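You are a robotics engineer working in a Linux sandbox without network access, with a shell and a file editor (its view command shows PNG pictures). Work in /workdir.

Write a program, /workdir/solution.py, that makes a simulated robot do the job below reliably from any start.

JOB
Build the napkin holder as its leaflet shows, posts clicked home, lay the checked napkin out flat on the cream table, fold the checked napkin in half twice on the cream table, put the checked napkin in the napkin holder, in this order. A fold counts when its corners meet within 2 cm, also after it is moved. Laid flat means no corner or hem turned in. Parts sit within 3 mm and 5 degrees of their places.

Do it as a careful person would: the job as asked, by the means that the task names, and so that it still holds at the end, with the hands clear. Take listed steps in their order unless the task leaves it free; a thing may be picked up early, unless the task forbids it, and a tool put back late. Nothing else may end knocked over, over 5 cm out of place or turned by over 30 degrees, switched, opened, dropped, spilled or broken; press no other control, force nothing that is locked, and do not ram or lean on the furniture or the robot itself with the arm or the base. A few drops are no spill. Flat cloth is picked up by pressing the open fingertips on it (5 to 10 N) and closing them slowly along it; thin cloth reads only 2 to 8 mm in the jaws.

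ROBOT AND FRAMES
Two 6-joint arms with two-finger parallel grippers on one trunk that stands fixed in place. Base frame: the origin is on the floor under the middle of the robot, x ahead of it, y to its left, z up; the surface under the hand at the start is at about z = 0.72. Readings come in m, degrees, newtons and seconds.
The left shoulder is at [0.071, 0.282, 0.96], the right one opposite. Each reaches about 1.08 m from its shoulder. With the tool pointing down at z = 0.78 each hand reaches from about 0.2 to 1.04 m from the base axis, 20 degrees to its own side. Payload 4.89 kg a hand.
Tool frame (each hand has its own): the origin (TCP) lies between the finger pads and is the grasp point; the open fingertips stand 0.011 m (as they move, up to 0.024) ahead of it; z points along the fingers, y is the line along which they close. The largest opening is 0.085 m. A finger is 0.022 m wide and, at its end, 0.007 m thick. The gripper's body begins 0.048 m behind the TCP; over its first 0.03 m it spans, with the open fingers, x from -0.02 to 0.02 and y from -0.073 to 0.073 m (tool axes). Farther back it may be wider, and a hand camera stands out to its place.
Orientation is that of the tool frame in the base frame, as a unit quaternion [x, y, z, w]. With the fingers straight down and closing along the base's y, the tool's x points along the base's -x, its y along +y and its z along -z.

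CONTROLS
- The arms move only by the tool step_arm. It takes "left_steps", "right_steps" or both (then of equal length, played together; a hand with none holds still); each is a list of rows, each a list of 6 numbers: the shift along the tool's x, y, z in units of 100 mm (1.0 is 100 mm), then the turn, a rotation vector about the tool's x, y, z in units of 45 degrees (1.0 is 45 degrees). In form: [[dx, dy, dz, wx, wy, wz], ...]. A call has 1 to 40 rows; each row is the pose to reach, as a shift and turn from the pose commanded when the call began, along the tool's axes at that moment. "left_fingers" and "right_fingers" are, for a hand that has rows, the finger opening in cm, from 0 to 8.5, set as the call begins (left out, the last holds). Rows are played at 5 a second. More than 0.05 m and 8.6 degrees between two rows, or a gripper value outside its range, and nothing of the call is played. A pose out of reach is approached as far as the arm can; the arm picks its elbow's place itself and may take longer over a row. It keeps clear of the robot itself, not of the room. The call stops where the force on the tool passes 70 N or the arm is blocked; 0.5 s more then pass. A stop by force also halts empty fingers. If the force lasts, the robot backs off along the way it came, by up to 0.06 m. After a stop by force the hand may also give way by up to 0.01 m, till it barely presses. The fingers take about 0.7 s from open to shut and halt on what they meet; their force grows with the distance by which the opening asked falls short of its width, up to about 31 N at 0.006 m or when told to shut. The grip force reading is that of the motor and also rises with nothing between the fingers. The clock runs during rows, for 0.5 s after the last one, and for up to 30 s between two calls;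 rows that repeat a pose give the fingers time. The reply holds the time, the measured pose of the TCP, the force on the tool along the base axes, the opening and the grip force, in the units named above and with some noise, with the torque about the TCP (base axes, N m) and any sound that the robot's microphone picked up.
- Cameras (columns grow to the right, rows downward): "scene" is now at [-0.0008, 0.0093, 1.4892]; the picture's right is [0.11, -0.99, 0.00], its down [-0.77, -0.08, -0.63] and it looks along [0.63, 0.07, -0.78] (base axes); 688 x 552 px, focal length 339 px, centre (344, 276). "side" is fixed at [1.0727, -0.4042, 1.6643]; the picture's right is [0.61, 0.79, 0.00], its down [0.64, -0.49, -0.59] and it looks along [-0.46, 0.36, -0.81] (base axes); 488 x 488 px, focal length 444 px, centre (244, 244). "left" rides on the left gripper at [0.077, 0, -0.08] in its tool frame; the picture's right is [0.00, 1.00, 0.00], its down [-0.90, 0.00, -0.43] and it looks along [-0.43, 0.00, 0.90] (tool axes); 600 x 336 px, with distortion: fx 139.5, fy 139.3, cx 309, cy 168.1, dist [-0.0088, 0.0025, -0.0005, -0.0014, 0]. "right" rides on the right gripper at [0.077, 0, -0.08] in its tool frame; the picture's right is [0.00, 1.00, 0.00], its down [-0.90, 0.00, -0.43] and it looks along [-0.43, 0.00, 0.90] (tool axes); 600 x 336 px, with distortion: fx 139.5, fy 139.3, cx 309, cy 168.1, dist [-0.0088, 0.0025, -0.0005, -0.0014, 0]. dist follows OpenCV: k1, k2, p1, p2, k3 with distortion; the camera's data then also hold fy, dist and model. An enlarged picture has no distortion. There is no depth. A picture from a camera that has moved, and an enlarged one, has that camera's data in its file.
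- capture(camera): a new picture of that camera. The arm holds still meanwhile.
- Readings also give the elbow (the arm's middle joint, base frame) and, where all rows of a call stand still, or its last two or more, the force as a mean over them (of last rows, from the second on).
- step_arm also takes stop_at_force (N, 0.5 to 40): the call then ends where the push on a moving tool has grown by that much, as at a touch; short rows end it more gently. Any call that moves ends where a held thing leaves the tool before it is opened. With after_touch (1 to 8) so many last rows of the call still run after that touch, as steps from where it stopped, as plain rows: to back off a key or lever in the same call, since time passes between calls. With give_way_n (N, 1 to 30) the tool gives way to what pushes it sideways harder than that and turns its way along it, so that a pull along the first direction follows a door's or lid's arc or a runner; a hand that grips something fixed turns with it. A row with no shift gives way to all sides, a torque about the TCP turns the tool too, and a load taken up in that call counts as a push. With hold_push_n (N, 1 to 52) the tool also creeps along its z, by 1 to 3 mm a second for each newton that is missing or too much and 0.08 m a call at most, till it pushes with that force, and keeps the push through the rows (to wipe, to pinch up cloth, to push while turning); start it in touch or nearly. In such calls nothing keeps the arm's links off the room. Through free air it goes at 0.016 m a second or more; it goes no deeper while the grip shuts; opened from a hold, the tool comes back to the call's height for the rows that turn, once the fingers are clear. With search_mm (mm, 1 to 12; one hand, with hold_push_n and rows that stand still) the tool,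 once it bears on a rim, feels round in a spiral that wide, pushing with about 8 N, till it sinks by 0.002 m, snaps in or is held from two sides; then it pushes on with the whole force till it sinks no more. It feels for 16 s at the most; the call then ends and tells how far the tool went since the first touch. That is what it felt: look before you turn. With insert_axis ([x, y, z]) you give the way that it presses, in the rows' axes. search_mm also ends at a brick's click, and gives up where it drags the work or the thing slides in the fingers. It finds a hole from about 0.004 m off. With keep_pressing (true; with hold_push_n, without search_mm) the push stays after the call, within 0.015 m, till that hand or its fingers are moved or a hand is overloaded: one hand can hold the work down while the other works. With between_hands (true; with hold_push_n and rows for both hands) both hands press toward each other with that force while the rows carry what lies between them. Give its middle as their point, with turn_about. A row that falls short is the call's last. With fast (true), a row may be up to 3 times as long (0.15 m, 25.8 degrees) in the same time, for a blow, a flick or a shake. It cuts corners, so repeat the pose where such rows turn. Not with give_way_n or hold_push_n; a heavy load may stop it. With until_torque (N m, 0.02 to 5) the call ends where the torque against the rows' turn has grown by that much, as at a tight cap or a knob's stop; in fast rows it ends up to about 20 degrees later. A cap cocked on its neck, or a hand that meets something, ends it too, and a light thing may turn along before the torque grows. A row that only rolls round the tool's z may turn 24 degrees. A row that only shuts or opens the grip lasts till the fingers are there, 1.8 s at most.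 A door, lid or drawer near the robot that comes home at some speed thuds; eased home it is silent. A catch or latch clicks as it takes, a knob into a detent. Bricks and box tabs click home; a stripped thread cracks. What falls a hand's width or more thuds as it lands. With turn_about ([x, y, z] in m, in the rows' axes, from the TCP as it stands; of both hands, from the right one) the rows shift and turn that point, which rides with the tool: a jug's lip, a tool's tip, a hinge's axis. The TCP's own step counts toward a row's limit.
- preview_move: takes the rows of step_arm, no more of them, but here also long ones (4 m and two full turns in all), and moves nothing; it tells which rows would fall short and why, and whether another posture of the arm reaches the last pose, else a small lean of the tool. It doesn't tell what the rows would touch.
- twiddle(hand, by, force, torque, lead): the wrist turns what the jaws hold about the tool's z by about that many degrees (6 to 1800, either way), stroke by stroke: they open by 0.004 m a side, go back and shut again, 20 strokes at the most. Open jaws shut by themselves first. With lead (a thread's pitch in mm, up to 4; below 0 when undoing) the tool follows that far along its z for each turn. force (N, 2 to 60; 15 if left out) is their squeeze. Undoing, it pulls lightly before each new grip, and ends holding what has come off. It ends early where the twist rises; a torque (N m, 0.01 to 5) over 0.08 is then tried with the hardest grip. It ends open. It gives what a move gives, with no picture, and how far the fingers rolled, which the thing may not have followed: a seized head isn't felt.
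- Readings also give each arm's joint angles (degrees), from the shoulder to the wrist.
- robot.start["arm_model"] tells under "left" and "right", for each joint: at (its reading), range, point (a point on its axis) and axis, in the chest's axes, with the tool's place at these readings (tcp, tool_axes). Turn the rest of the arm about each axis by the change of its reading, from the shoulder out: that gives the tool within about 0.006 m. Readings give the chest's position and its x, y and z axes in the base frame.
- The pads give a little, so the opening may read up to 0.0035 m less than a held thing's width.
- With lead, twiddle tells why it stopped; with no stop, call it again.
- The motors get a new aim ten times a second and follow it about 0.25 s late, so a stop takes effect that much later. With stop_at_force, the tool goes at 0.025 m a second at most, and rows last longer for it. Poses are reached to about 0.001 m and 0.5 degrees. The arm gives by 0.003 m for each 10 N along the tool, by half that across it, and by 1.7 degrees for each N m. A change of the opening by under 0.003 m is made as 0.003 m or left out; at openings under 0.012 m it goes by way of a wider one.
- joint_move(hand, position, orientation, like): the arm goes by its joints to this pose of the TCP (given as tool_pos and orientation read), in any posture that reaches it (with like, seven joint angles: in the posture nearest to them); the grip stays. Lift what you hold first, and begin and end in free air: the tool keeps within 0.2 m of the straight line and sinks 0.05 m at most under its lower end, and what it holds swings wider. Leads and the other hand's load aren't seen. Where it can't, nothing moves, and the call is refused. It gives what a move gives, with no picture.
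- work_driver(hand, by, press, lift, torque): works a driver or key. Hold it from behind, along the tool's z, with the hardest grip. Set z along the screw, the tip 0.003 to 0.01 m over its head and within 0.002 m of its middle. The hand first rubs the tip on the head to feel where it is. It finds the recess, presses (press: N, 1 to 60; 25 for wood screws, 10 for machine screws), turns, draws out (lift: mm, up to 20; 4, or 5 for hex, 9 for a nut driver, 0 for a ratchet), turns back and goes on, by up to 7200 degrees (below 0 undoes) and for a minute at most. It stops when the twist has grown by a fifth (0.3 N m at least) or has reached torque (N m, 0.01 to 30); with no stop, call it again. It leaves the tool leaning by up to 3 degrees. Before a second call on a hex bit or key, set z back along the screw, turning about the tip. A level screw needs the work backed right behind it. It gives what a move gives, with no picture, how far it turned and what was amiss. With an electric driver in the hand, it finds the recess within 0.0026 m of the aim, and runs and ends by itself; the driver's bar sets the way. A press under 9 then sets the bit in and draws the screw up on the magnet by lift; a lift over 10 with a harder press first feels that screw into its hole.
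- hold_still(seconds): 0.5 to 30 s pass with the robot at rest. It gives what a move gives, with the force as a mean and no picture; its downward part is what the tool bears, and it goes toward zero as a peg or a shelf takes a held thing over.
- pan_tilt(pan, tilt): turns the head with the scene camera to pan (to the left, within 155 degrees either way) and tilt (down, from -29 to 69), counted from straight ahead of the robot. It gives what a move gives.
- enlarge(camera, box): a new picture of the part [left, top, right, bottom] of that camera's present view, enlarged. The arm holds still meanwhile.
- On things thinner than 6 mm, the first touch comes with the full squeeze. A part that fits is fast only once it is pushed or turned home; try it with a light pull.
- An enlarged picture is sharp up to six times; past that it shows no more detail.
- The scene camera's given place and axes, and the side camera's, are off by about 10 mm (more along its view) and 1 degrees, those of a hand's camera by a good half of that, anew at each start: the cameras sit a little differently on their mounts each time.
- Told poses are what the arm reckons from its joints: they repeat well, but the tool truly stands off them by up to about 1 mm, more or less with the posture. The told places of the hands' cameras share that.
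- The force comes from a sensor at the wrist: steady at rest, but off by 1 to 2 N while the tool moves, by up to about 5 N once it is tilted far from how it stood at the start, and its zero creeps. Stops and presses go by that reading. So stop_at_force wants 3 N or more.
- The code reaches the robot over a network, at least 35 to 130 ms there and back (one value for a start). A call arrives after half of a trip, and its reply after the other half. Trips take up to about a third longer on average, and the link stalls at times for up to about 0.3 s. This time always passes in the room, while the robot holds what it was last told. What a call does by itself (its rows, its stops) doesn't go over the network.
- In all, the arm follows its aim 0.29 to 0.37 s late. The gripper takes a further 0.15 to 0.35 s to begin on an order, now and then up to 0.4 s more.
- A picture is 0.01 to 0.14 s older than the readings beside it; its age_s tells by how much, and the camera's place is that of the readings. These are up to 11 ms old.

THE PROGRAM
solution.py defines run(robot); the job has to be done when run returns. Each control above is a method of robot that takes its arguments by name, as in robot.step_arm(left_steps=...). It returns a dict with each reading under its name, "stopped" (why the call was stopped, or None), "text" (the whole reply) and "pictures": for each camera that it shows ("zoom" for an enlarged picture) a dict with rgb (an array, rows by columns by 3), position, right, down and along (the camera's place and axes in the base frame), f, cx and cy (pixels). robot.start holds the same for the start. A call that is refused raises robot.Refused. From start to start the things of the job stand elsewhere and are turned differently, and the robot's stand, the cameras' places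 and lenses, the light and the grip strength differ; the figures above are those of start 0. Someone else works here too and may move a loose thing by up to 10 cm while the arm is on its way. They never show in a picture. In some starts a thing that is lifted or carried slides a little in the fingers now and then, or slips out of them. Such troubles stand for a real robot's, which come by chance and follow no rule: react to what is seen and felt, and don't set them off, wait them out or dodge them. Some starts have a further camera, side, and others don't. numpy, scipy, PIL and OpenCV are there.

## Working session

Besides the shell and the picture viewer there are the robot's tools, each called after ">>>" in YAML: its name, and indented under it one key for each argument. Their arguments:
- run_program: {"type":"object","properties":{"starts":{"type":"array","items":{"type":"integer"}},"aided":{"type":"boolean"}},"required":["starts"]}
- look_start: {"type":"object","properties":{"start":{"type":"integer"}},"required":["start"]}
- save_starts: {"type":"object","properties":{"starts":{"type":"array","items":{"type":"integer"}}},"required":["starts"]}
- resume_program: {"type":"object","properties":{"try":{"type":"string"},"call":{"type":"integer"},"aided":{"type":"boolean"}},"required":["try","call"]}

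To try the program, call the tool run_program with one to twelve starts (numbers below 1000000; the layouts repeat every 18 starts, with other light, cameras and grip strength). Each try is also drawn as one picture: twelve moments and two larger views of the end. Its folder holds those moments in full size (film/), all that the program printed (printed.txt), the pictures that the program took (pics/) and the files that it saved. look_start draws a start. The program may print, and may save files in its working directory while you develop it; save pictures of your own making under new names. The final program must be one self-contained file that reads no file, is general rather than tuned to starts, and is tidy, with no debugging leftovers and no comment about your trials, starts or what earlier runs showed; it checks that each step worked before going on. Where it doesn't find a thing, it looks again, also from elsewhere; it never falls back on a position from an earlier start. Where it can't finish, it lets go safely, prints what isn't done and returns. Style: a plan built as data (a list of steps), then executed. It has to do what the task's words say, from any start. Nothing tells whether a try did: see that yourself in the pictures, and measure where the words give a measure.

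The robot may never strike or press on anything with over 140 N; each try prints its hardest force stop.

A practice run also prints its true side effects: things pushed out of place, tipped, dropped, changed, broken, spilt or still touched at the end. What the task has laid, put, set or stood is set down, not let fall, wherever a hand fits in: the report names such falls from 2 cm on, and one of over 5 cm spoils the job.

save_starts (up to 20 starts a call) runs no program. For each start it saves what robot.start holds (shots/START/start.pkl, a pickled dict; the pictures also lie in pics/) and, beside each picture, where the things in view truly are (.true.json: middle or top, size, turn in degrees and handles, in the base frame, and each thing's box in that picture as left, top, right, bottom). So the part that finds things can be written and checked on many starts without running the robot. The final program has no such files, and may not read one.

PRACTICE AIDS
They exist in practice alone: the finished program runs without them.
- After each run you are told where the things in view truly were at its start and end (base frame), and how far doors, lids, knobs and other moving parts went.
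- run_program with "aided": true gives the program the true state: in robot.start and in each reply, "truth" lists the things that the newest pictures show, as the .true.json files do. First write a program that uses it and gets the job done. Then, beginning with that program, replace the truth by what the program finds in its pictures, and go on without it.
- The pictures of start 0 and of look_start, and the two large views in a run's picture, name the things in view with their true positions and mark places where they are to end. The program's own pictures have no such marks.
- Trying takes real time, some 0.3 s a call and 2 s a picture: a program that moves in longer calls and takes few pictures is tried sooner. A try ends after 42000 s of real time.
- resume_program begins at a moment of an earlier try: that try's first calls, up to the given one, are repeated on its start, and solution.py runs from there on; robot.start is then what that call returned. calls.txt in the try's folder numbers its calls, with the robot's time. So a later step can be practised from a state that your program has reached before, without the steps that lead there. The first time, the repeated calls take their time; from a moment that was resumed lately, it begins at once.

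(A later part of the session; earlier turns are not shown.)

```bash
cd /workdir && grep -E "^#(31[3-9]|32[0-9]|33[0-9]|34[0-5]) " runs/059_start59/log.txt | sed -E 's/\|.*//' | cut -c1-170; grep STEP runs/059_start59/log.txt; cat src/fold.py
```

```text
#313 t=584.8 real=1419 enlarge {'camera': 'left', 'box': [198, 0, 423, 185]} 
#314 t=590.8 real=1428 step_arm {'left_steps': 8, 'left_fingers': 5.0} 
#315 t=594.9 real=1432 step_arm {'right_steps': 16, 'right_fingers': 5.0} 
#316 t=596.7 real=1434 step_arm {'left_steps': 5, 'right_steps': 5} 
#317 t=598.2 real=1435 step_arm {'left_steps': 4, 'right_steps': 4} 
#318 t=599.9 real=1447 step_arm {'stop_at_force': 6, 'left_steps': 5, 'right_steps': 5} 
#319 t=601.4 real=1458 step_arm {'hold_push_n': 6, 'left_steps': 4, 'right_steps': 4} 
#320 t=606.3 real=1517 step_arm {'hold_push_n': 6, 'left_steps': 21, 'left_fingers': 0.8, 'right_steps': 21, 'right_fingers': 0.8} 
#321 t=608.0 real=1541 step_arm {'left_steps': 5, 'left_fingers': 0.0, 'right_steps': 5, 'right_fingers': 0.0} 
#322 t=612.1 real=1586 step_arm {'left_steps': 16, 'right_steps': 16} 
#323 t=614.0 real=1605 step_arm {'stop_at_force': 3, 'left_steps': 7, 'right_steps': 7} 
#324 t=614.0 real=1606 enlarge {'camera': 'side', 'box': [114, 58, 401, 344]} 
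#325 t=614.0 real=1609 enlarge {'camera': 'scene', 'box': [282, 136, 498, 309]} 
#326 t=619.0 real=1662 step_arm {'left_steps': 21, 'right_steps': 21} 
#327 t=619.0 real=1664 enlarge {'camera': 'left', 'box': [195, 90, 425, 280]} 
#328 t=619.0 real=1665 enlarge {'camera': 'right', 'box': [195, 90, 425, 280]} 
#329 t=620.8 real=1684 step_arm {'hold_push_n': 6, 'left_steps': 5, 'right_steps': 5} 
#330 t=624.0 real=1708 step_arm {'hold_push_n': 6, 'left_steps': 12, 'left_fingers': 7.000000000000001, 'right_steps': 12, 'right_fingers': 7.000000000000001} 
#331 t=625.7 real=1714 step_arm {'left_steps': 5, 'right_steps': 5} 
#332 t=631.0 real=1718 step_arm {'right_steps': 23} 
#333 t=633.1 real=1720 step_arm {'left_steps': 7, 'left_fingers': 8.5} 
#334 t=633.1 real=1720 enlarge {'camera': 'left', 'box': [198, 0, 423, 185]} 
#335 t=636.0 real=1723 step_arm {'left_steps': 8, 'left_fingers': 1.4000000000000001} 
#336 t=637.1 real=1724 step_arm {'left_steps': 2} 
#337 t=638.8 real=1730 step_arm {'stop_at_force': 6, 'left_steps': 5} 
#338 t=640.3 real=1739 step_arm {'hold_push_n': 6, 'left_steps': 4} 
#339 t=643.4 real=1756 step_arm {'hold_push_n': 6, 'left_steps': 12, 'left_fingers': 8.4} 
#340 t=644.7 real=1760 step_arm {'left_steps': 3} 
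#341 t=646.9 real=1762 step_arm {'left_steps': 7, 'left_fingers': 1.4000000000000001} 
#342 t=648.0 real=1763 step_arm {'left_steps': 2} 
#343 t=649.7 real=1768 step_arm {'stop_at_force': 6, 'left_steps': 5} 
#344 t=651.2 real=1779 step_arm {'hold_push_n': 6, 'left_steps': 4} 
#345 t=654.9 real=1802 step_arm {'hold_push_n': 6, 'left_steps': 12, 'left_fingers': 8.4} 
   >> STEP find the base and its parts 0
   >> STEP click the far left post home 58
   >> STEP click the far right post home 107
   >> STEP click the near left post home 168
   >> STEP click the near right post home 246
   >> STEP slide the left slat in 314
   >> STEP slide the right slat in 389
   >> STEP slide the near slat in 473
   >> STEP slide the far slat in 542
   >> STEP make room for the napkin 626
   >> STEP lay the napkin out flat 717
   >> STEP fold the napkin in half 1967
   >> STEP fold the napkin in half again 2184
   >> STEP put the napkin in the holder 2426
   >> STEP take the hands away 2765


# ---------------------------------------------------------------- folding the napkin

FOLD_BITE, FIRM, HALF = 0.06, 14, 0.156
LANDING = ((-0.158, 0.19, 0), (-0.148, 0.15, 0), (-0.053, 0.112, 0), (0.032, 0.028, 0.57), (0.062, 0.008, 1))
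LEAVING = ((0.092, 0.028, 0.85), (0.095, 0.12, 0.3))
Fold = collections.namedtuple("Fold", "cost tools spin way centre lean")


def line_pinches(bench, ends, acrosses):
    """The ways for both hands to pinch at the two ends of a line, as (cost, tools)."""
    found = []
    for order in ((0, 1), (1, 0)):
        if unit(ends[order[0]] - ends[order[1]])[1] > -0.3:
            options = [contacts(bench, hand, ends[k], acrosses[k], FOLD_BITE) for hand, k in zip(HANDS, order)]
            found += both_contacts(bench, options, [np.zeros(3)] * 2)
    return found


def swinging(bench, tools, place, spin, height, spread=0.0):
    """The stops that carry the hanging napkin to that place and turn it on the way."""
    start = held_line(tools)[0]
    for share in np.linspace(0, 1, 2 + int(abs(spin) / 25))[:-1]:
        yield swung(bench, tools, start + share * (at_height(place, TABLE) - start) + UP * height, share * spin, AHEAD, 0, spread)


def fold_course(bench, plan, tools, spread=0.0):
    """The stops that hang the halves up, those that draw them onto the table, the front one underneath, and those
    that take the open fingers off them."""
    def along(path):
        return (swung(bench, tools, plan.centre + plan.way * s + UP * z, plan.spin, plan.way, plan.lean * leaned, spread)
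                for s, z, leaned in path)

    return swinging(bench, tools, plan.centre + plan.way * LANDING[0][0], plan.spin, 0.18, spread), along(LANDING), along(LEAVING)


def best_fold(bench, starts, width, sequel):
    """The cheapest fold that the arms can do, or None. `starts` holds (cost, tools, front); `sequel` tells the cost of
    the next step for a napkin that was drawn that way onto that place."""
    blocks, plans, known, best = bench.blocks(), [], {}, None
    for angle, x, y in itertools.product(range(0, 360, 30), (0, -0.04, -0.08, 0.05), (0, -0.05, 0.06, 0.12)):
        way, centre = direction(angle), bench.spot + vec(x, y, 0)
        if clearance(bench, rim_of(centre - way * 0.035, way, HALF + 0.08, width), blocks[1:]) > 0.01:
            for (cost, tools, front), lean in itertools.product(starts, (35, 20)):
                spin = wrap(angle - heading(front))
                if abs(spin) < 115:
                    cost += 2 * norm(centre - bench.spot) + abs(spin) / 200 + abs(wrap(angle, 90)) / 200 + (35 - lean) / 20
                    plans.append(Fold(cost, tools, spin, way, centre, lean))
    for plan in sorted(plans, key=lambda plan: plan.cost):
        if best is not None and plan.cost > best.cost - 0.1:
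            break
        key = id(plan.centre)
        if plan.cost + known.get(key, 0) < (best.cost if best else np.inf) and passes(
                bench, plan.tools, itertools.chain(*fold_course(bench, plan, plan.tools)), blocks):
            if key not in known:
                known[key] = sequel(plan.centre, plan.way)
            if plan.cost + known[key] < (best.cost if best else np.inf):
                best = plan._replace(cost=plan.cost + known[key])
    return best


def first_fold(bench, napkin):
    """The plan for the first fold. A corner that curls up could get tucked in if its half landed underneath."""
    starts, curls = [], [max(0, gap - 0.002) for gap, _, _ in napkin.gaps()[:4]]
    for k in range(2):
        a, b, c, d = np.roll(napkin.corners, -k, 0)
        ends = np.array([a + b, d + c]) / 2
        inward = unit(ends[1] - ends[0]) * 0.03
        front = np.cross(UP, inward) * np.sign(np.cross(UP, inward) @ (b - a))
        risks = max(curls[k + 1], curls[k + 2]), max(curls[k], curls[k - 1])
        for cost, tools in line_pinches(bench, at_table(ends + (inward, -inward)), (unit(b - a), unit(c - d))):
            starts += [(0.5 * cost + 60 * risk, tools, front * sense) for risk, sense in zip(risks, (1, -1))]

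    def sequel(centre, way):
        pinches = line_pinches(bench, centre + np.outer((1, -1), way) * (HALF / 2 - 0.015), [np.cross(UP, way)] * 2)
        return min((cost for cost, _ in pinches), default=np.inf) * 0.7

    return best_fold(bench, starts, SIDE, sequel)


def at_table(points):
    return np.array([at_height(point, TABLE) for point in points])


def strip_ends(napkin):
    """The middles of the halved napkin's two ends and those of its two long edges."""
    middle, long, short = napkin.box()
    ends = np.array([np.mean([napkin.edge(middle + short * k, long * sense) for k in (-0.3, 0.3)], axis=0) for sense in (1, -1)])
    return at_table(ends), at_table([napkin.edge(ends.mean(0), short * sense) for sense in (1, -1)])


def second_fold(bench, napkin):
    ends, edges = strip_ends(napkin)
    inward, across = unit(edges[1] - edges[0]) * 0.012, unit(ends[0] - ends[1])
    starts = [(0.7 * cost, tools, np.cross(UP, inward) * sense)
              for cost, tools in line_pinches(bench, edges + (inward, -inward), (across, across)) for sense in (1, -1)]

    def sequel(centre, way):
        plan = best_stowing(bench, centre + way * HALF / 2, way)
        return np.inf if plan is None else plan.cost

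    return best_fold(bench, starts, SIDE / 2, sequel)


def fold(bench, napkin, plan, push, stretch):
    """Pinch up the middle line, so that the halves hang together, and draw them onto the table."""
    if plan is None:
        bench.folds = -1
        raise Trouble("the napkin does not lie within reach for the fold")
    dbg_plan('fold', plan.tools)
    note('plan', round(plan.cost, 2), 'spin', round(plan.spin), 'way', round(heading(plan.way)), 'lean', plan.lean, plan.centre[:2])
    hover(bench, plan.tools, FOLD_BITE)
    check_unmoved(bench, "left", napkin)
    bench.folds = -1
    pinch(bench, plan.tools, {hand: np.zeros(3) for hand in HANDS}, push)
    dbg_hands(bench, 'shut', HANDS)
    tools = present(bench, HANDS)
    carry(bench, [next(fold_course(bench, plan, tools)[0])], 0.12)
    lifting, landing, leaving = map(list, fold_course(bench, plan, tools, draw_taut(bench, stretch) if stretch else 0.0))
    dbg_hands(bench, 'hang', HANDS[:1])
    bench.napkin, bench.trail = plan.centre, -plan.way
    carry(bench, lifting[1:] + landing, 0.1)
    dbg_hands(bench, 'down', HANDS[:1])
    release(bench, 0.022, leaving)
    return see_napkin(bench)


def fold_once(bench):
    napkin, bench.seen = bench.seen or see_napkin(bench), None
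    napkin = fold(bench, napkin, first_fold(bench, napkin) if napkin.flat else None, PUSH, 0.01)
    if not napkin.measures(SIDE, HALF):
        raise Trouble("the halves do not meet")
    bench.folds, bench.seen = 1, napkin


def fold_again(bench):
    napkin, bench.seen = bench.seen or see_napkin(bench), None
    napkin = fold(bench, napkin, second_fold(bench, napkin) if napkin.measures(SIDE, HALF) else None, FIRM, 0)
    if not napkin.measures(HALF, HALF):
        raise Trouble("the quarters do not meet")
    bench.folds, bench.seen = 2, napkin


# ---------------------------------------------------------------- putting it away

EDGE_BITE = 0.05
OVER_WALL = ((-0.165, 0.215, 0), (-0.165, 0.165, 0), (-0.1, 0.15, 10), (-0.04, 0.11, 20), (0.01, 0.06, 20), (0.04, 0.032, 15),
             (0.055, 0.022, 10))
Stowing = collections.namedtuple("Stowing", "cost tools drag spin way")


def stow_course(bench, plan, tools):
    """The stops that hang the folded napkin up and draw it over the holder's side, which bends its end back."""
    middle, start = at_height(bench.holder[:3, 3], TABLE), held_line(tools)[0]
    yield swung(bench, tools, start + plan.drag + UP * 0.07, 0, AHEAD, 0)
    yield from swinging(bench, tools, middle + plan.way * OVER_WALL[0][0], plan.spin, OVER_WALL[0][1])
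    for along, z, lean in OVER_WALL:
        yield swung(bench, tools, middle + plan.way * along + UP * z, plan.spin, plan.way, lean)


def best_stowing(bench, edge, front):
    """The cheapest way to take the napkin at that place of its last fold, which faces `front`, into the holder."""
    plans, drag, blocks = [], -front * EDGE_BITE / 2, bench.blocks()
    for hand, k in itertools.product(HANDS, range(4)):
        way = direction(heading(bench.holder[:3, 0]) + 90 * k)
        # Other things may lie close behind the holder and to its right.
        spin, crowded = wrap(heading(way) - heading(front)), max(0, way[1], -way[0])
        for cost, tool in contacts(bench, hand, edge - front * (0.035 - EDGE_BITE / 2), front, EDGE_BITE)[:4]:
            # The outer finger has to reach down to the table while the inner one stands on the cloth.
            tool = touching(apply(tool, UP * tip_reach(EDGE_BITE)), leaning(front, 3) @ tool[:3, :3], EDGE_BITE)
            plans.append(Stowing(cost + abs(spin) / 400 + crowded, {hand: tool}, drag, spin, way))
    return next((plan for plan in sorted(plans, key=lambda plan: plan.cost)
                 if passes(bench, plan.tools, stow_course(bench, plan, plan.tools), blocks)), None)


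def see_into_holder(bench):
    """The outline of the napkin in the holder, or None."""
    view = look_down(bench, bench.holder[:3, 3], 0.36, 0.17)
    napkin, _ = trace(view, bench.holder[:3, 3], lambda points: on_holder(bench, points, 0.08), PLATE_TOP + 0.004)
    dbg_cloth(bench, view, napkin, True)
    return napkin


def put_away(bench):
    """Take the napkin by its last fold, where all its layers buckle up together, and lay it in the holder."""
    napkin, bench.seen = bench.seen or see_napkin(bench), None
    check_holder(bench)
    middle, *sides = napkin.box()
    front = max(sides, key=lambda side: abs(side @ bench.trail))
    front = -unit(front) * np.sign(front @ bench.trail)
    plan = best_stowing(bench, at_height(napkin.edge(middle, front), TABLE), front) if napkin.measures(HALF, HALF) else None
    if plan is None:
        bench.folds = -1
        raise Trouble("the napkin no longer lies folded within reach")
    hands = list(plan.tools)
    dbg_plan('stow', plan.tools)
    note('plan', round(plan.cost, 2), 'spin', round(plan.spin), 'way', round(heading(plan.way)))
    hover(bench, plan.tools, EDGE_BITE)
    check_unmoved(bench, hands[0], napkin)
    bench.folds = -1
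    pinch(bench, plan.tools, {hands[0]: plan.drag}, FIRM)
    dbg_hands(bench, 'shut', hands)
    stops = list(stow_course(bench, plan, present(bench, hands)))
    carry(bench, stops[:-len(OVER_WALL) + 1], 0.12)
    dbg_hands(bench, 'hang', hands)
    carry(bench, stops[-len(OVER_WALL) + 1:], 0.08)
    dbg_hands(bench, 'in', hands)
    release(bench, 0.035, [{hands[0]: shifted(bench.rig.tool(hands[0]), plan.way * 0.005 + UP * z)} for z in (0.04, 0.12)])
    bench.napkin = at_height(bench.holder[:3, 3], TABLE)
    napkin = see_into_holder(bench)
    if napkin is None or not on_holder(bench, napkin.rim, -0.015).all():
        raise Trouble("the napkin does not lie in the holder")
    bench.folds = 2
```

```bash
cd /workdir && tail -n 22 runs/059_start57/log.txt | cut -c1-330; tail -n 12 runs/059_start57/calls.txt | cut -c1-200; for n in 54 61 64 65; do grep -E ">> (plan|pinch)" runs/059_start$n/log.txt | grep -A1 "plan cone -" | grep pinch; done; grep -h -A0 ">> pinch" runs/059_start{54,64,65}/log.txt | cut -c12- | tr '\n' ' '
```

```text
   >> round [('l', [0.537, -0.08], -52, 15), ('r', [0.769, -0.015], 78, 0)]
   >> plan sq 0.2 0.46 flip spin -12 way 90 share 0.5 run 0.09 [0.6059 0.1163]
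#401 t=749.0 real=2340 step_arm {'left_steps': 7, 'left_fingers': 5.0} | l [0.5355, 0.0389, 0.8833] F[-0.3, 0.1, 1.3] o=0.05 g=0.0 
#402 t=753.2 real=2343 step_arm {'right_steps': 17, 'right_fingers': 5.0} | r [0.7684, -0.1341, 0.8813] F[-0.8, 0.3, -0.3] o=0.0504 g=0.1 
#403 t=754.9 real=2345 step_arm {'left_steps': 5, 'right_steps': 5} | l [0.537, -0.0808, 0.8429] F[-0.3, 0.4, 1.7] o=0.05 g=0.0 | r [0.7696, -0.0156, 0.842] F[-0.4, -0.4, -0.4] o=0.0504 g=0.1 
#404 t=756.4 real=2346 step_arm {'left_steps': 4, 'right_steps': 4} | l [0.5367, -0.08, 0.768] F[-0.3, 0.3, 1.2] o=0.05 g=0.0 | r [0.7692, -0.0157, 0.7657] F[-1.0, 0.4, -0.2] o=0.0504 g=0.1 
#405 t=758.3 real=2350 step_arm {'stop_at_force': 6, 'left_steps': 5, 'right_steps': 5} | l [0.5369, -0.0798, 0.7458] F[-0.7, -0.2, 1.6] o=0.05 g=0.0 | r [0.7692, -0.0153, 0.7426] F[-0.6, 0.6, 0.2] o=0.0504 g=0.0 
#406 t=759.8 real=2358 step_arm {'hold_push_n': 6, 'left_steps': 4, 'right_steps': 4} | l [0.537, -0.0808, 0.7435] F[-1.0, 0.6, 3.6] o=0.05 g=0.1 | r [0.7694, -0.0153, 0.7419] F[-2.0, -0.2, 7.7] o=0.0504 g=1.3 
#407 t=764.7 real=2401 step_arm {'hold_push_n': 6, 'left_steps': 21, 'left_fingers': 0.8, 'right_steps': 21, 'right_fingers': 0.8} | l [0.5561, -0.0659, 0.7463] F[-2.5, -0.2, 7.1] o=0.0073 g=0.2 | r [0.7467, -0.0103, 0.7456] F[1.0, -0.7, 5.6] o=0.0063 g=0.9 
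#408 t=766.4 real=2416 step_arm {'left_steps': 5, 'left_fingers': 0.0, 'right_steps': 5, 'right_fingers': 0.0} | l [0.5569, -0.0647, 0.7476] F[-0.4, -0.2, 0.7] o=0.0021 g=30.1 | r [0.7448, -0.0096, 0.7454] F[-0.3, -0.4, 2.0] o=0.0021 g=40.3 
   >> pinch [(0.0021, 30.1), (0.0021, 40.3)]
#409 t=768.5 real=2441 step_arm {'left_steps': 15, 'right_steps': 15} | l [0.551, -0.0747, 0.9004] F[0.4, -0.3, -0.2] o=0.0021 g=30.1 | r [0.7426, -0.0188, 0.9019] F[-0.9, -0.2, 0.5] o=0.0021 g=39.9 left hand out of reach, approached as far as the arm can: row 7 (row 7: the arm would meet the other arm; short by 0.004 m and 1.0 
   >> TROUBLE the hands did not get there: None
#410 t=770.0 real=2457 step_arm {'left_steps': 4, 'right_steps': 4} | l [0.5606, -0.0749, 0.9469] F[0.3, 0.0, -0.2] o=0.0021 g=29.5 | r [0.7368, -0.0207, 0.9543] F[-1.0, 0.6, -0.8] o=0.0021 g=40.2 left hand out of reach, approached as far as the arm can: row 4 (row 4: the arm would meet the other arm; short by 0.007 m and 4.0 de
#411 t=771.1 real=2467 step_arm {'left_steps': 4, 'right_steps': 4} | l [0.5608, -0.0668, 0.9476] F[0.6, -0.3, 0.1] o=0.0021 g=30.5 | r [0.7355, 0.0027, 0.9544] F[-0.1, -0.3, -0.5] o=0.0021 g=39.7 left hand out of reach, approached as far as the arm can: row 1 (row 1: the arm would meet the other arm; short by 0.016 m and 1.0 de
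#412 t=772.2 real=2479 step_arm {'left_steps': 7, 'right_steps': 7} | l [0.5604, -0.0482, 0.9101] F[0.4, 0.1, 0.2] o=0.0021 g=30.2 | r [0.7344, 0.023, 0.9026] F[0.0, 0.0, -0.5] o=0.0021 g=39.8 left hand out of reach, approached as far as the arm can: row 2 (row 2: the arm would meet the other arm; short by 0.014 m and 0.0 degree
#413 t=774.7 real=2493 step_arm {'left_steps': 4, 'left_fingers': 6.0, 'right_steps': 4, 'right_fingers': 6.0} | l [0.5602, -0.0485, 0.9101] F[0.3, 0.1, 0.5] o=0.0598 g=0.1 | r [0.7346, 0.0225, 0.9023] F[-0.1, 0.2, -0.2] o=0.0605 g=0.0 
#414 t=776.6 real=2495 step_arm {'left_steps': 6, 'right_steps': 6} | l [0.5603, -0.0483, 1.0305] F[0.2, -0.1, -0.3] o=0.0598 g=0.0 | r [0.7347, 0.0235, 1.023] F[-0.3, 0.0, -0.4] o=0.0605 g=0.0 
#415 t=777.5 real=2496 step_arm {'left_steps': 18} | l [0.5603, -0.0453, 1.0303] F[0.3, -0.4, -0.1] o=0.0598 g=0.0 left hand out of reach, approached as far as the arm can: row 1 (row 1: the arm would meet the other arm; short by 0.043 m and 2.0 degrees)
   >> TROUBLE the left hand did not get there: None
#416 t=778.5 real=2497 step_arm {'left_steps': 18} | l [0.5602, -0.0455, 1.0302] F[0.1, -0.6, -0.1] o=0.0598 g=0.1 left hand out of reach, approached as far as the arm can: row 1 (row 1: the arm would meet the other arm; short by 0.046 m and 2.0 degrees)
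   >> TROUBLE the left hand did not get there: None
405 758.3 s step_arm
406 759.8 s step_arm
407 764.7 s step_arm
408 766.4 s step_arm
409 768.5 s step_arm
410 770.0 s step_arm
411 771.1 s step_arm
412 772.2 s step_arm
413 774.7 s step_arm
414 776.6 s step_arm
415 777.5 s step_arm
416 778.5 s step_arm
   >> pinch [(0.002, 26.0)]
   >> pinch [(0.0025, 39.7)]
   >> pinch [(0.0021, 29.1)]
   >> pinch [(0.0021, 24.9)]
 [(0.0017, 24.4)]   [(0.0028, 11.7)]   [(0.002, 12.3)]   [(0.0028, 24.5), (0.0025, 18.1)]   [(0.0028, 25.6), (0.0028, 20.0)]   [(0.0031, 17.6), (0.0025, 26.1)]   [(0.0031, 16.0), (0.0028, 17.8)]   [(0.0031, 18.3), (0.0025, 25.7)]   [(0.002, 26.0)]   [(0.0039, 30.2)]   [(0.0012, 18.8)]   [(0.0087, 25.6)]   [(0.0023, 34.1), (0.0028, 31.0)]   [(0.0028, 30.8), (0.0032, 13.5)]   [(0.0023, 14.6), (0.0028, 25.0)]   [(0.0023, 8.2), (0.0028, 35.7)]   [(0.0021, 29.1)]   [(0.0021, 28.1)]   [(0.0021, 21.5), (0.0027, 25.6)]   [(0.0027, 24.7), (0.0027, 18.6)]   [(0.0027, 18.3), (0.0027, 22.4)]   [(0.0023, 17.5), (0.0027, 26.3)]   [(0.0021, 24.9)]   [(0.0021, 25.1), (0.0023, 25.2)]   [(0.0027, 20.8), (0.0023, 23.7)] 
```

```bash
cd /workdir && sed -n 1,175p src/bench.py
```

```text
# ---------------------------------------------------------------- the work place and the ways through it

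def block(middle, half, axes=None):
    return pose(middle, axes), np.asarray(half, float)


def block_of(shape, frame):
    return frame @ pose(shape.middle), shape.half


def room_around(balls, blocks):
    """The least distance between balls, rows of (middle, radius), and blocks."""
    frames, halves = np.array([b[0] for b in blocks]), np.array([b[1] for b in blocks])
    beyond = np.abs((balls[:, :3] - frames[:, None, :3, 3]) @ frames[:, :3, :3]) - halves[:, None]
    return float((np.linalg.norm(np.maximum(beyond, 0), axis=2) + np.minimum(beyond.max(2), 0) - balls[:, 3]).min())


@functools.cache
def hand_balls(opening):
    """Balls that fill the hand and its camera; the larger ones are oversized to keep them farther off."""
    tip, y = tip_reach(opening), opening / 2
    half = [(x, y + 0.0035, tip - z, 0.0035) for x in (-0.008, 0, 0.008) for z in (0.003, 0.011)]
    half += [(x, y + 0.007, tip - z, 0.007) for x in (-0.004, 0.004) for z in (0.021, 0.033)]
    half += [(0, y + 0.016, tip - 0.052, 0.016), (0, 0.045 + opening / 8, -0.064, 0.024), (0, 0.015, -0.068, 0.024)]
    middle = [(0, 0, -0.105, 0.048), (0, 0, -0.15, 0.052), (0, 0, -0.2, 0.055), (0.083, 0, -0.09, 0.027)]
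    return np.array(half + [(x, -y, z, r) for x, y, z, r in half] + middle)


class Part:
    def __init__(self, shape, frame):
        self.shape, self.frame = shape, frame

    @property
    def place(self):
        return self.frame[:3, 3]


class Load:
    """A part in a hand: `frame` is its frame in the tool's, `origin` where it was taken from."""

    def __init__(self, part, hand, grip, frame):
        self.shape, self.origin, self.hand, self.grip, self.frame = part.shape, part.frame, hand, grip, frame

    def tool(self, frame):
        """The tool pose that puts the part in that frame."""
        return frame @ np.linalg.inv(self.frame)


class Bench:
    """What is known of the table and the things on it; moves the hands past them."""

    def __init__(self, robot):
        self.rig = Rig(robot)
        self.eyes = {hand: Eye(self.rig, hand) for hand in HANDS}
        self.holder = self.table = self.heap = self.load = None
        self.back, self.back_end = 2.0, 2.0
        self.spot = self.napkin = self.seen = self.trail = None
        self.folds, self.spoilt = 0, []
        self.fitted, self.loose, self.clicked = {}, [], set()

    def things(self, skip=None):
        """The plate and the parts, as (shape, frame)."""
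        if self.holder is None:
            return []
        return ([(PLATE, self.holder)] + [(shape, self.holder @ SEATS[seat]) for seat, shape in self.fitted.items()]
                + [(part.shape, part.frame) for part in self.loose if part is not skip])

    def fixtures(self):
        """The table, the robot's stand and trunk, and whatever stands behind the work and beside the table."""
        lean = turn((0, 1, 0), 30)
        blocks = [block((1, 0, TABLE - 1), (2, 2, 1)), block((-0.1, 0, 0.4), (0.28, 0.7, 0.4)), block((-0.2, 0, 0.5), (0.25, 0.06, 1)),
                  block(vec(self.back, self.back_end - 2, TABLE) + lean[:, 0], (1, 2, 0.33), lean)]
        if self.table is not None:
            (near, _, _), (far, left, _) = self.table.min(0), self.table.max(0)
            blocks += [block((near + 1, left + 1.12, TABLE), (1, 1, 0.2)), block((far + 1.01, 0, TABLE + 1.11), (1, 3, 1))]
        return blocks

    def blocks(self, skip=None):
        """All that the hands have to miss: the fixtures and the things."""
        blocks = self.fixtures()
        blocks += [block_of(SLAB if shape is PLATE else shape, frame) for shape, frame in self.things(skip)]
        if self.holder is not None:
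            blocks += [(self.holder @ pose(peg), vec(0.004, 0.004, 0.009)) for peg in PEGS]
        return blocks + ([] if self.heap is None else [self.heap])

    def room(self, hand, tool, opening, blocks, loaded=False):
        """The least distance of hand and wrist from the blocks; below 0 also where the arm can't take the pose."""
        arm = self.rig.arms[hand]
        if arm.margin(tool) < 4:
            return -1.0
        balls = hand_balls(round(opening, 3)).copy()
        if loaded and self.load is not None and self.load.hand == hand:
            balls = np.r_[balls, np.c_[apply(self.load.frame, self.load.shape.corners), np.full(8, 0.005)]]
        balls[:, :3] = apply(tool, balls[:, :3])
        other_arm = block(arm.root * (1, -1, 1) + (0.09, 0, 0.24), (0.13, 0.14, 0.35))
        return room_around(np.r_[balls, np.c_[arm.solve(tool)[1][2:], np.full(3, 0.075)]], blocks + [other_arm])

    def passable(self, hand, stops, blocks):
        for begin, end in zip(stops, stops[1:]):
            between, angle = self.rig.arms[hand].line(begin, end)
            count = 2 + int(max(norm(end[:3, 3] - begin[:3, 3]) / 0.04, angle / 8))
            if min(self.room(hand, between(k / count), 0.06, blocks, True) for k in range(1, count)) < 0:
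                return False
        return True

    def travel(self, hand, goal, fingers=None, speed=0.24):
        """Up, across and down to the goal, by the lowest way that is free."""
        here, blocks, root = self.rig.tool(hand), self.blocks(), self.rig.arms[hand].root
        for height, drawn_in in itertools.product((0.83, 0.92, 1.05), (False, True)):
            stops = [shifted(frame, UP * max(0, height - frame[2, 3])) for frame in (here, goal)]
            if drawn_in:
                out = heading(stops[0][:3, 3] + stops[1][:3, 3] - 2 * root)
                yaw = sum(self.rig.arms[hand].yaw(frame) for frame in stops) / 2
                stops.insert(1, pose(at_height(root + direction(out) * 0.5, height + 0.05), facing(yaw)))
            if self.passable(hand, stops, blocks):
                break
        else:
            raise Trouble(f"no free way for the {hand} hand")
        stops = [b for a, b in zip([here] + stops, stops + [goal]) if not np.allclose(a, b)]
        reply = self.rig.move(hand, *stops or [goal], fingers=fingers, speed=speed)
        if reply["stopped"] or norm(self.rig.place(hand) - goal[:3, 3]) > 0.01:
            raise Trouble(f"the {hand} hand did not get there: {reply['stopped']}")

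    def park(self, hand):
        side = 1 if hand == "left" else -1
        spot = vec(0.33, side * 0.75, 1.08)
        if norm(self.rig.place(hand) - spot) > 0.05:
            self.travel(hand, pose(spot, facing(side * 20)))

    def take_over(self, hand):
        """Get the other arm out of this one's way."""
        self.park(HANDS[hand == "left"])

    def viewpoint(self, hand, target, distance, yaw=0.0):
        """A pose from which the hand's camera sees the target from as straight above as the arm allows."""
        out, blocks = heading(target - self.rig.arms[hand].root), self.blocks()
        for lean in (-10, 0, 10, 20, 30, 40, 50):
            tool = self.eyes[hand].aim(target, distance, turn(direction(out - 90), lean) @ facing(yaw))
            if self.room(hand, tool, 0.085, blocks) > 0.02:
                return tool
        return None

    def view(self, hand, points, distance, yaw=0.0):
        """Go and look at the points from above."""
        tool = self.viewpoint(hand, np.mean(points, axis=0), distance, yaw)
        if tool is None:
            raise Trouble(f"the {hand} hand's camera can't get there")
        self.take_over(hand)
        self.travel(hand, tool, fingers=0.085)
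        return self.eyes[hand].look(points)

    def nearer_hand(self, place):
        return min(HANDS, key=lambda hand: abs(norm(at_height(place - self.rig.arms[hand].root, 0)) - 0.5))

    def supports(self, middle, half, cell):
        """Points of a grid about `middle` on the table or on the plate."""
        places = Plan(middle, half, cell).grid().reshape(-1, 3)
        places = places[inside(self.table, places) > -0.01]
        on_plate = np.abs(apply(np.linalg.inv(self.holder), places)[:, :2]).max(1) < SLAB.half[0]
        places[on_plate, 2] = self.holder[2, 3]
        return places


def area(middle, half, height=0.05):
    """The corners of a box that stands on the table."""
    return at_height(middle, TABLE + height / 2) + SIGNS * (half, half, height / 2)


# ---------------------------------------------------------------- grips and regrips

SEATS = {("post", k): pose(PEGS[k] + UP * POST.half[2]) for k in range(4)}
SEATS |= {("slat", k): pose((PEGS[k] + PEGS[(k + 1) % 4]) / 2 + UP * 0.028, turn(UP, 90 * k)) for k in range(4)}
LEFT_SLAT, NEAR_SLAT, RIGHT_SLAT, FAR_SLAT = (("slat", k) for k in range(4))
```

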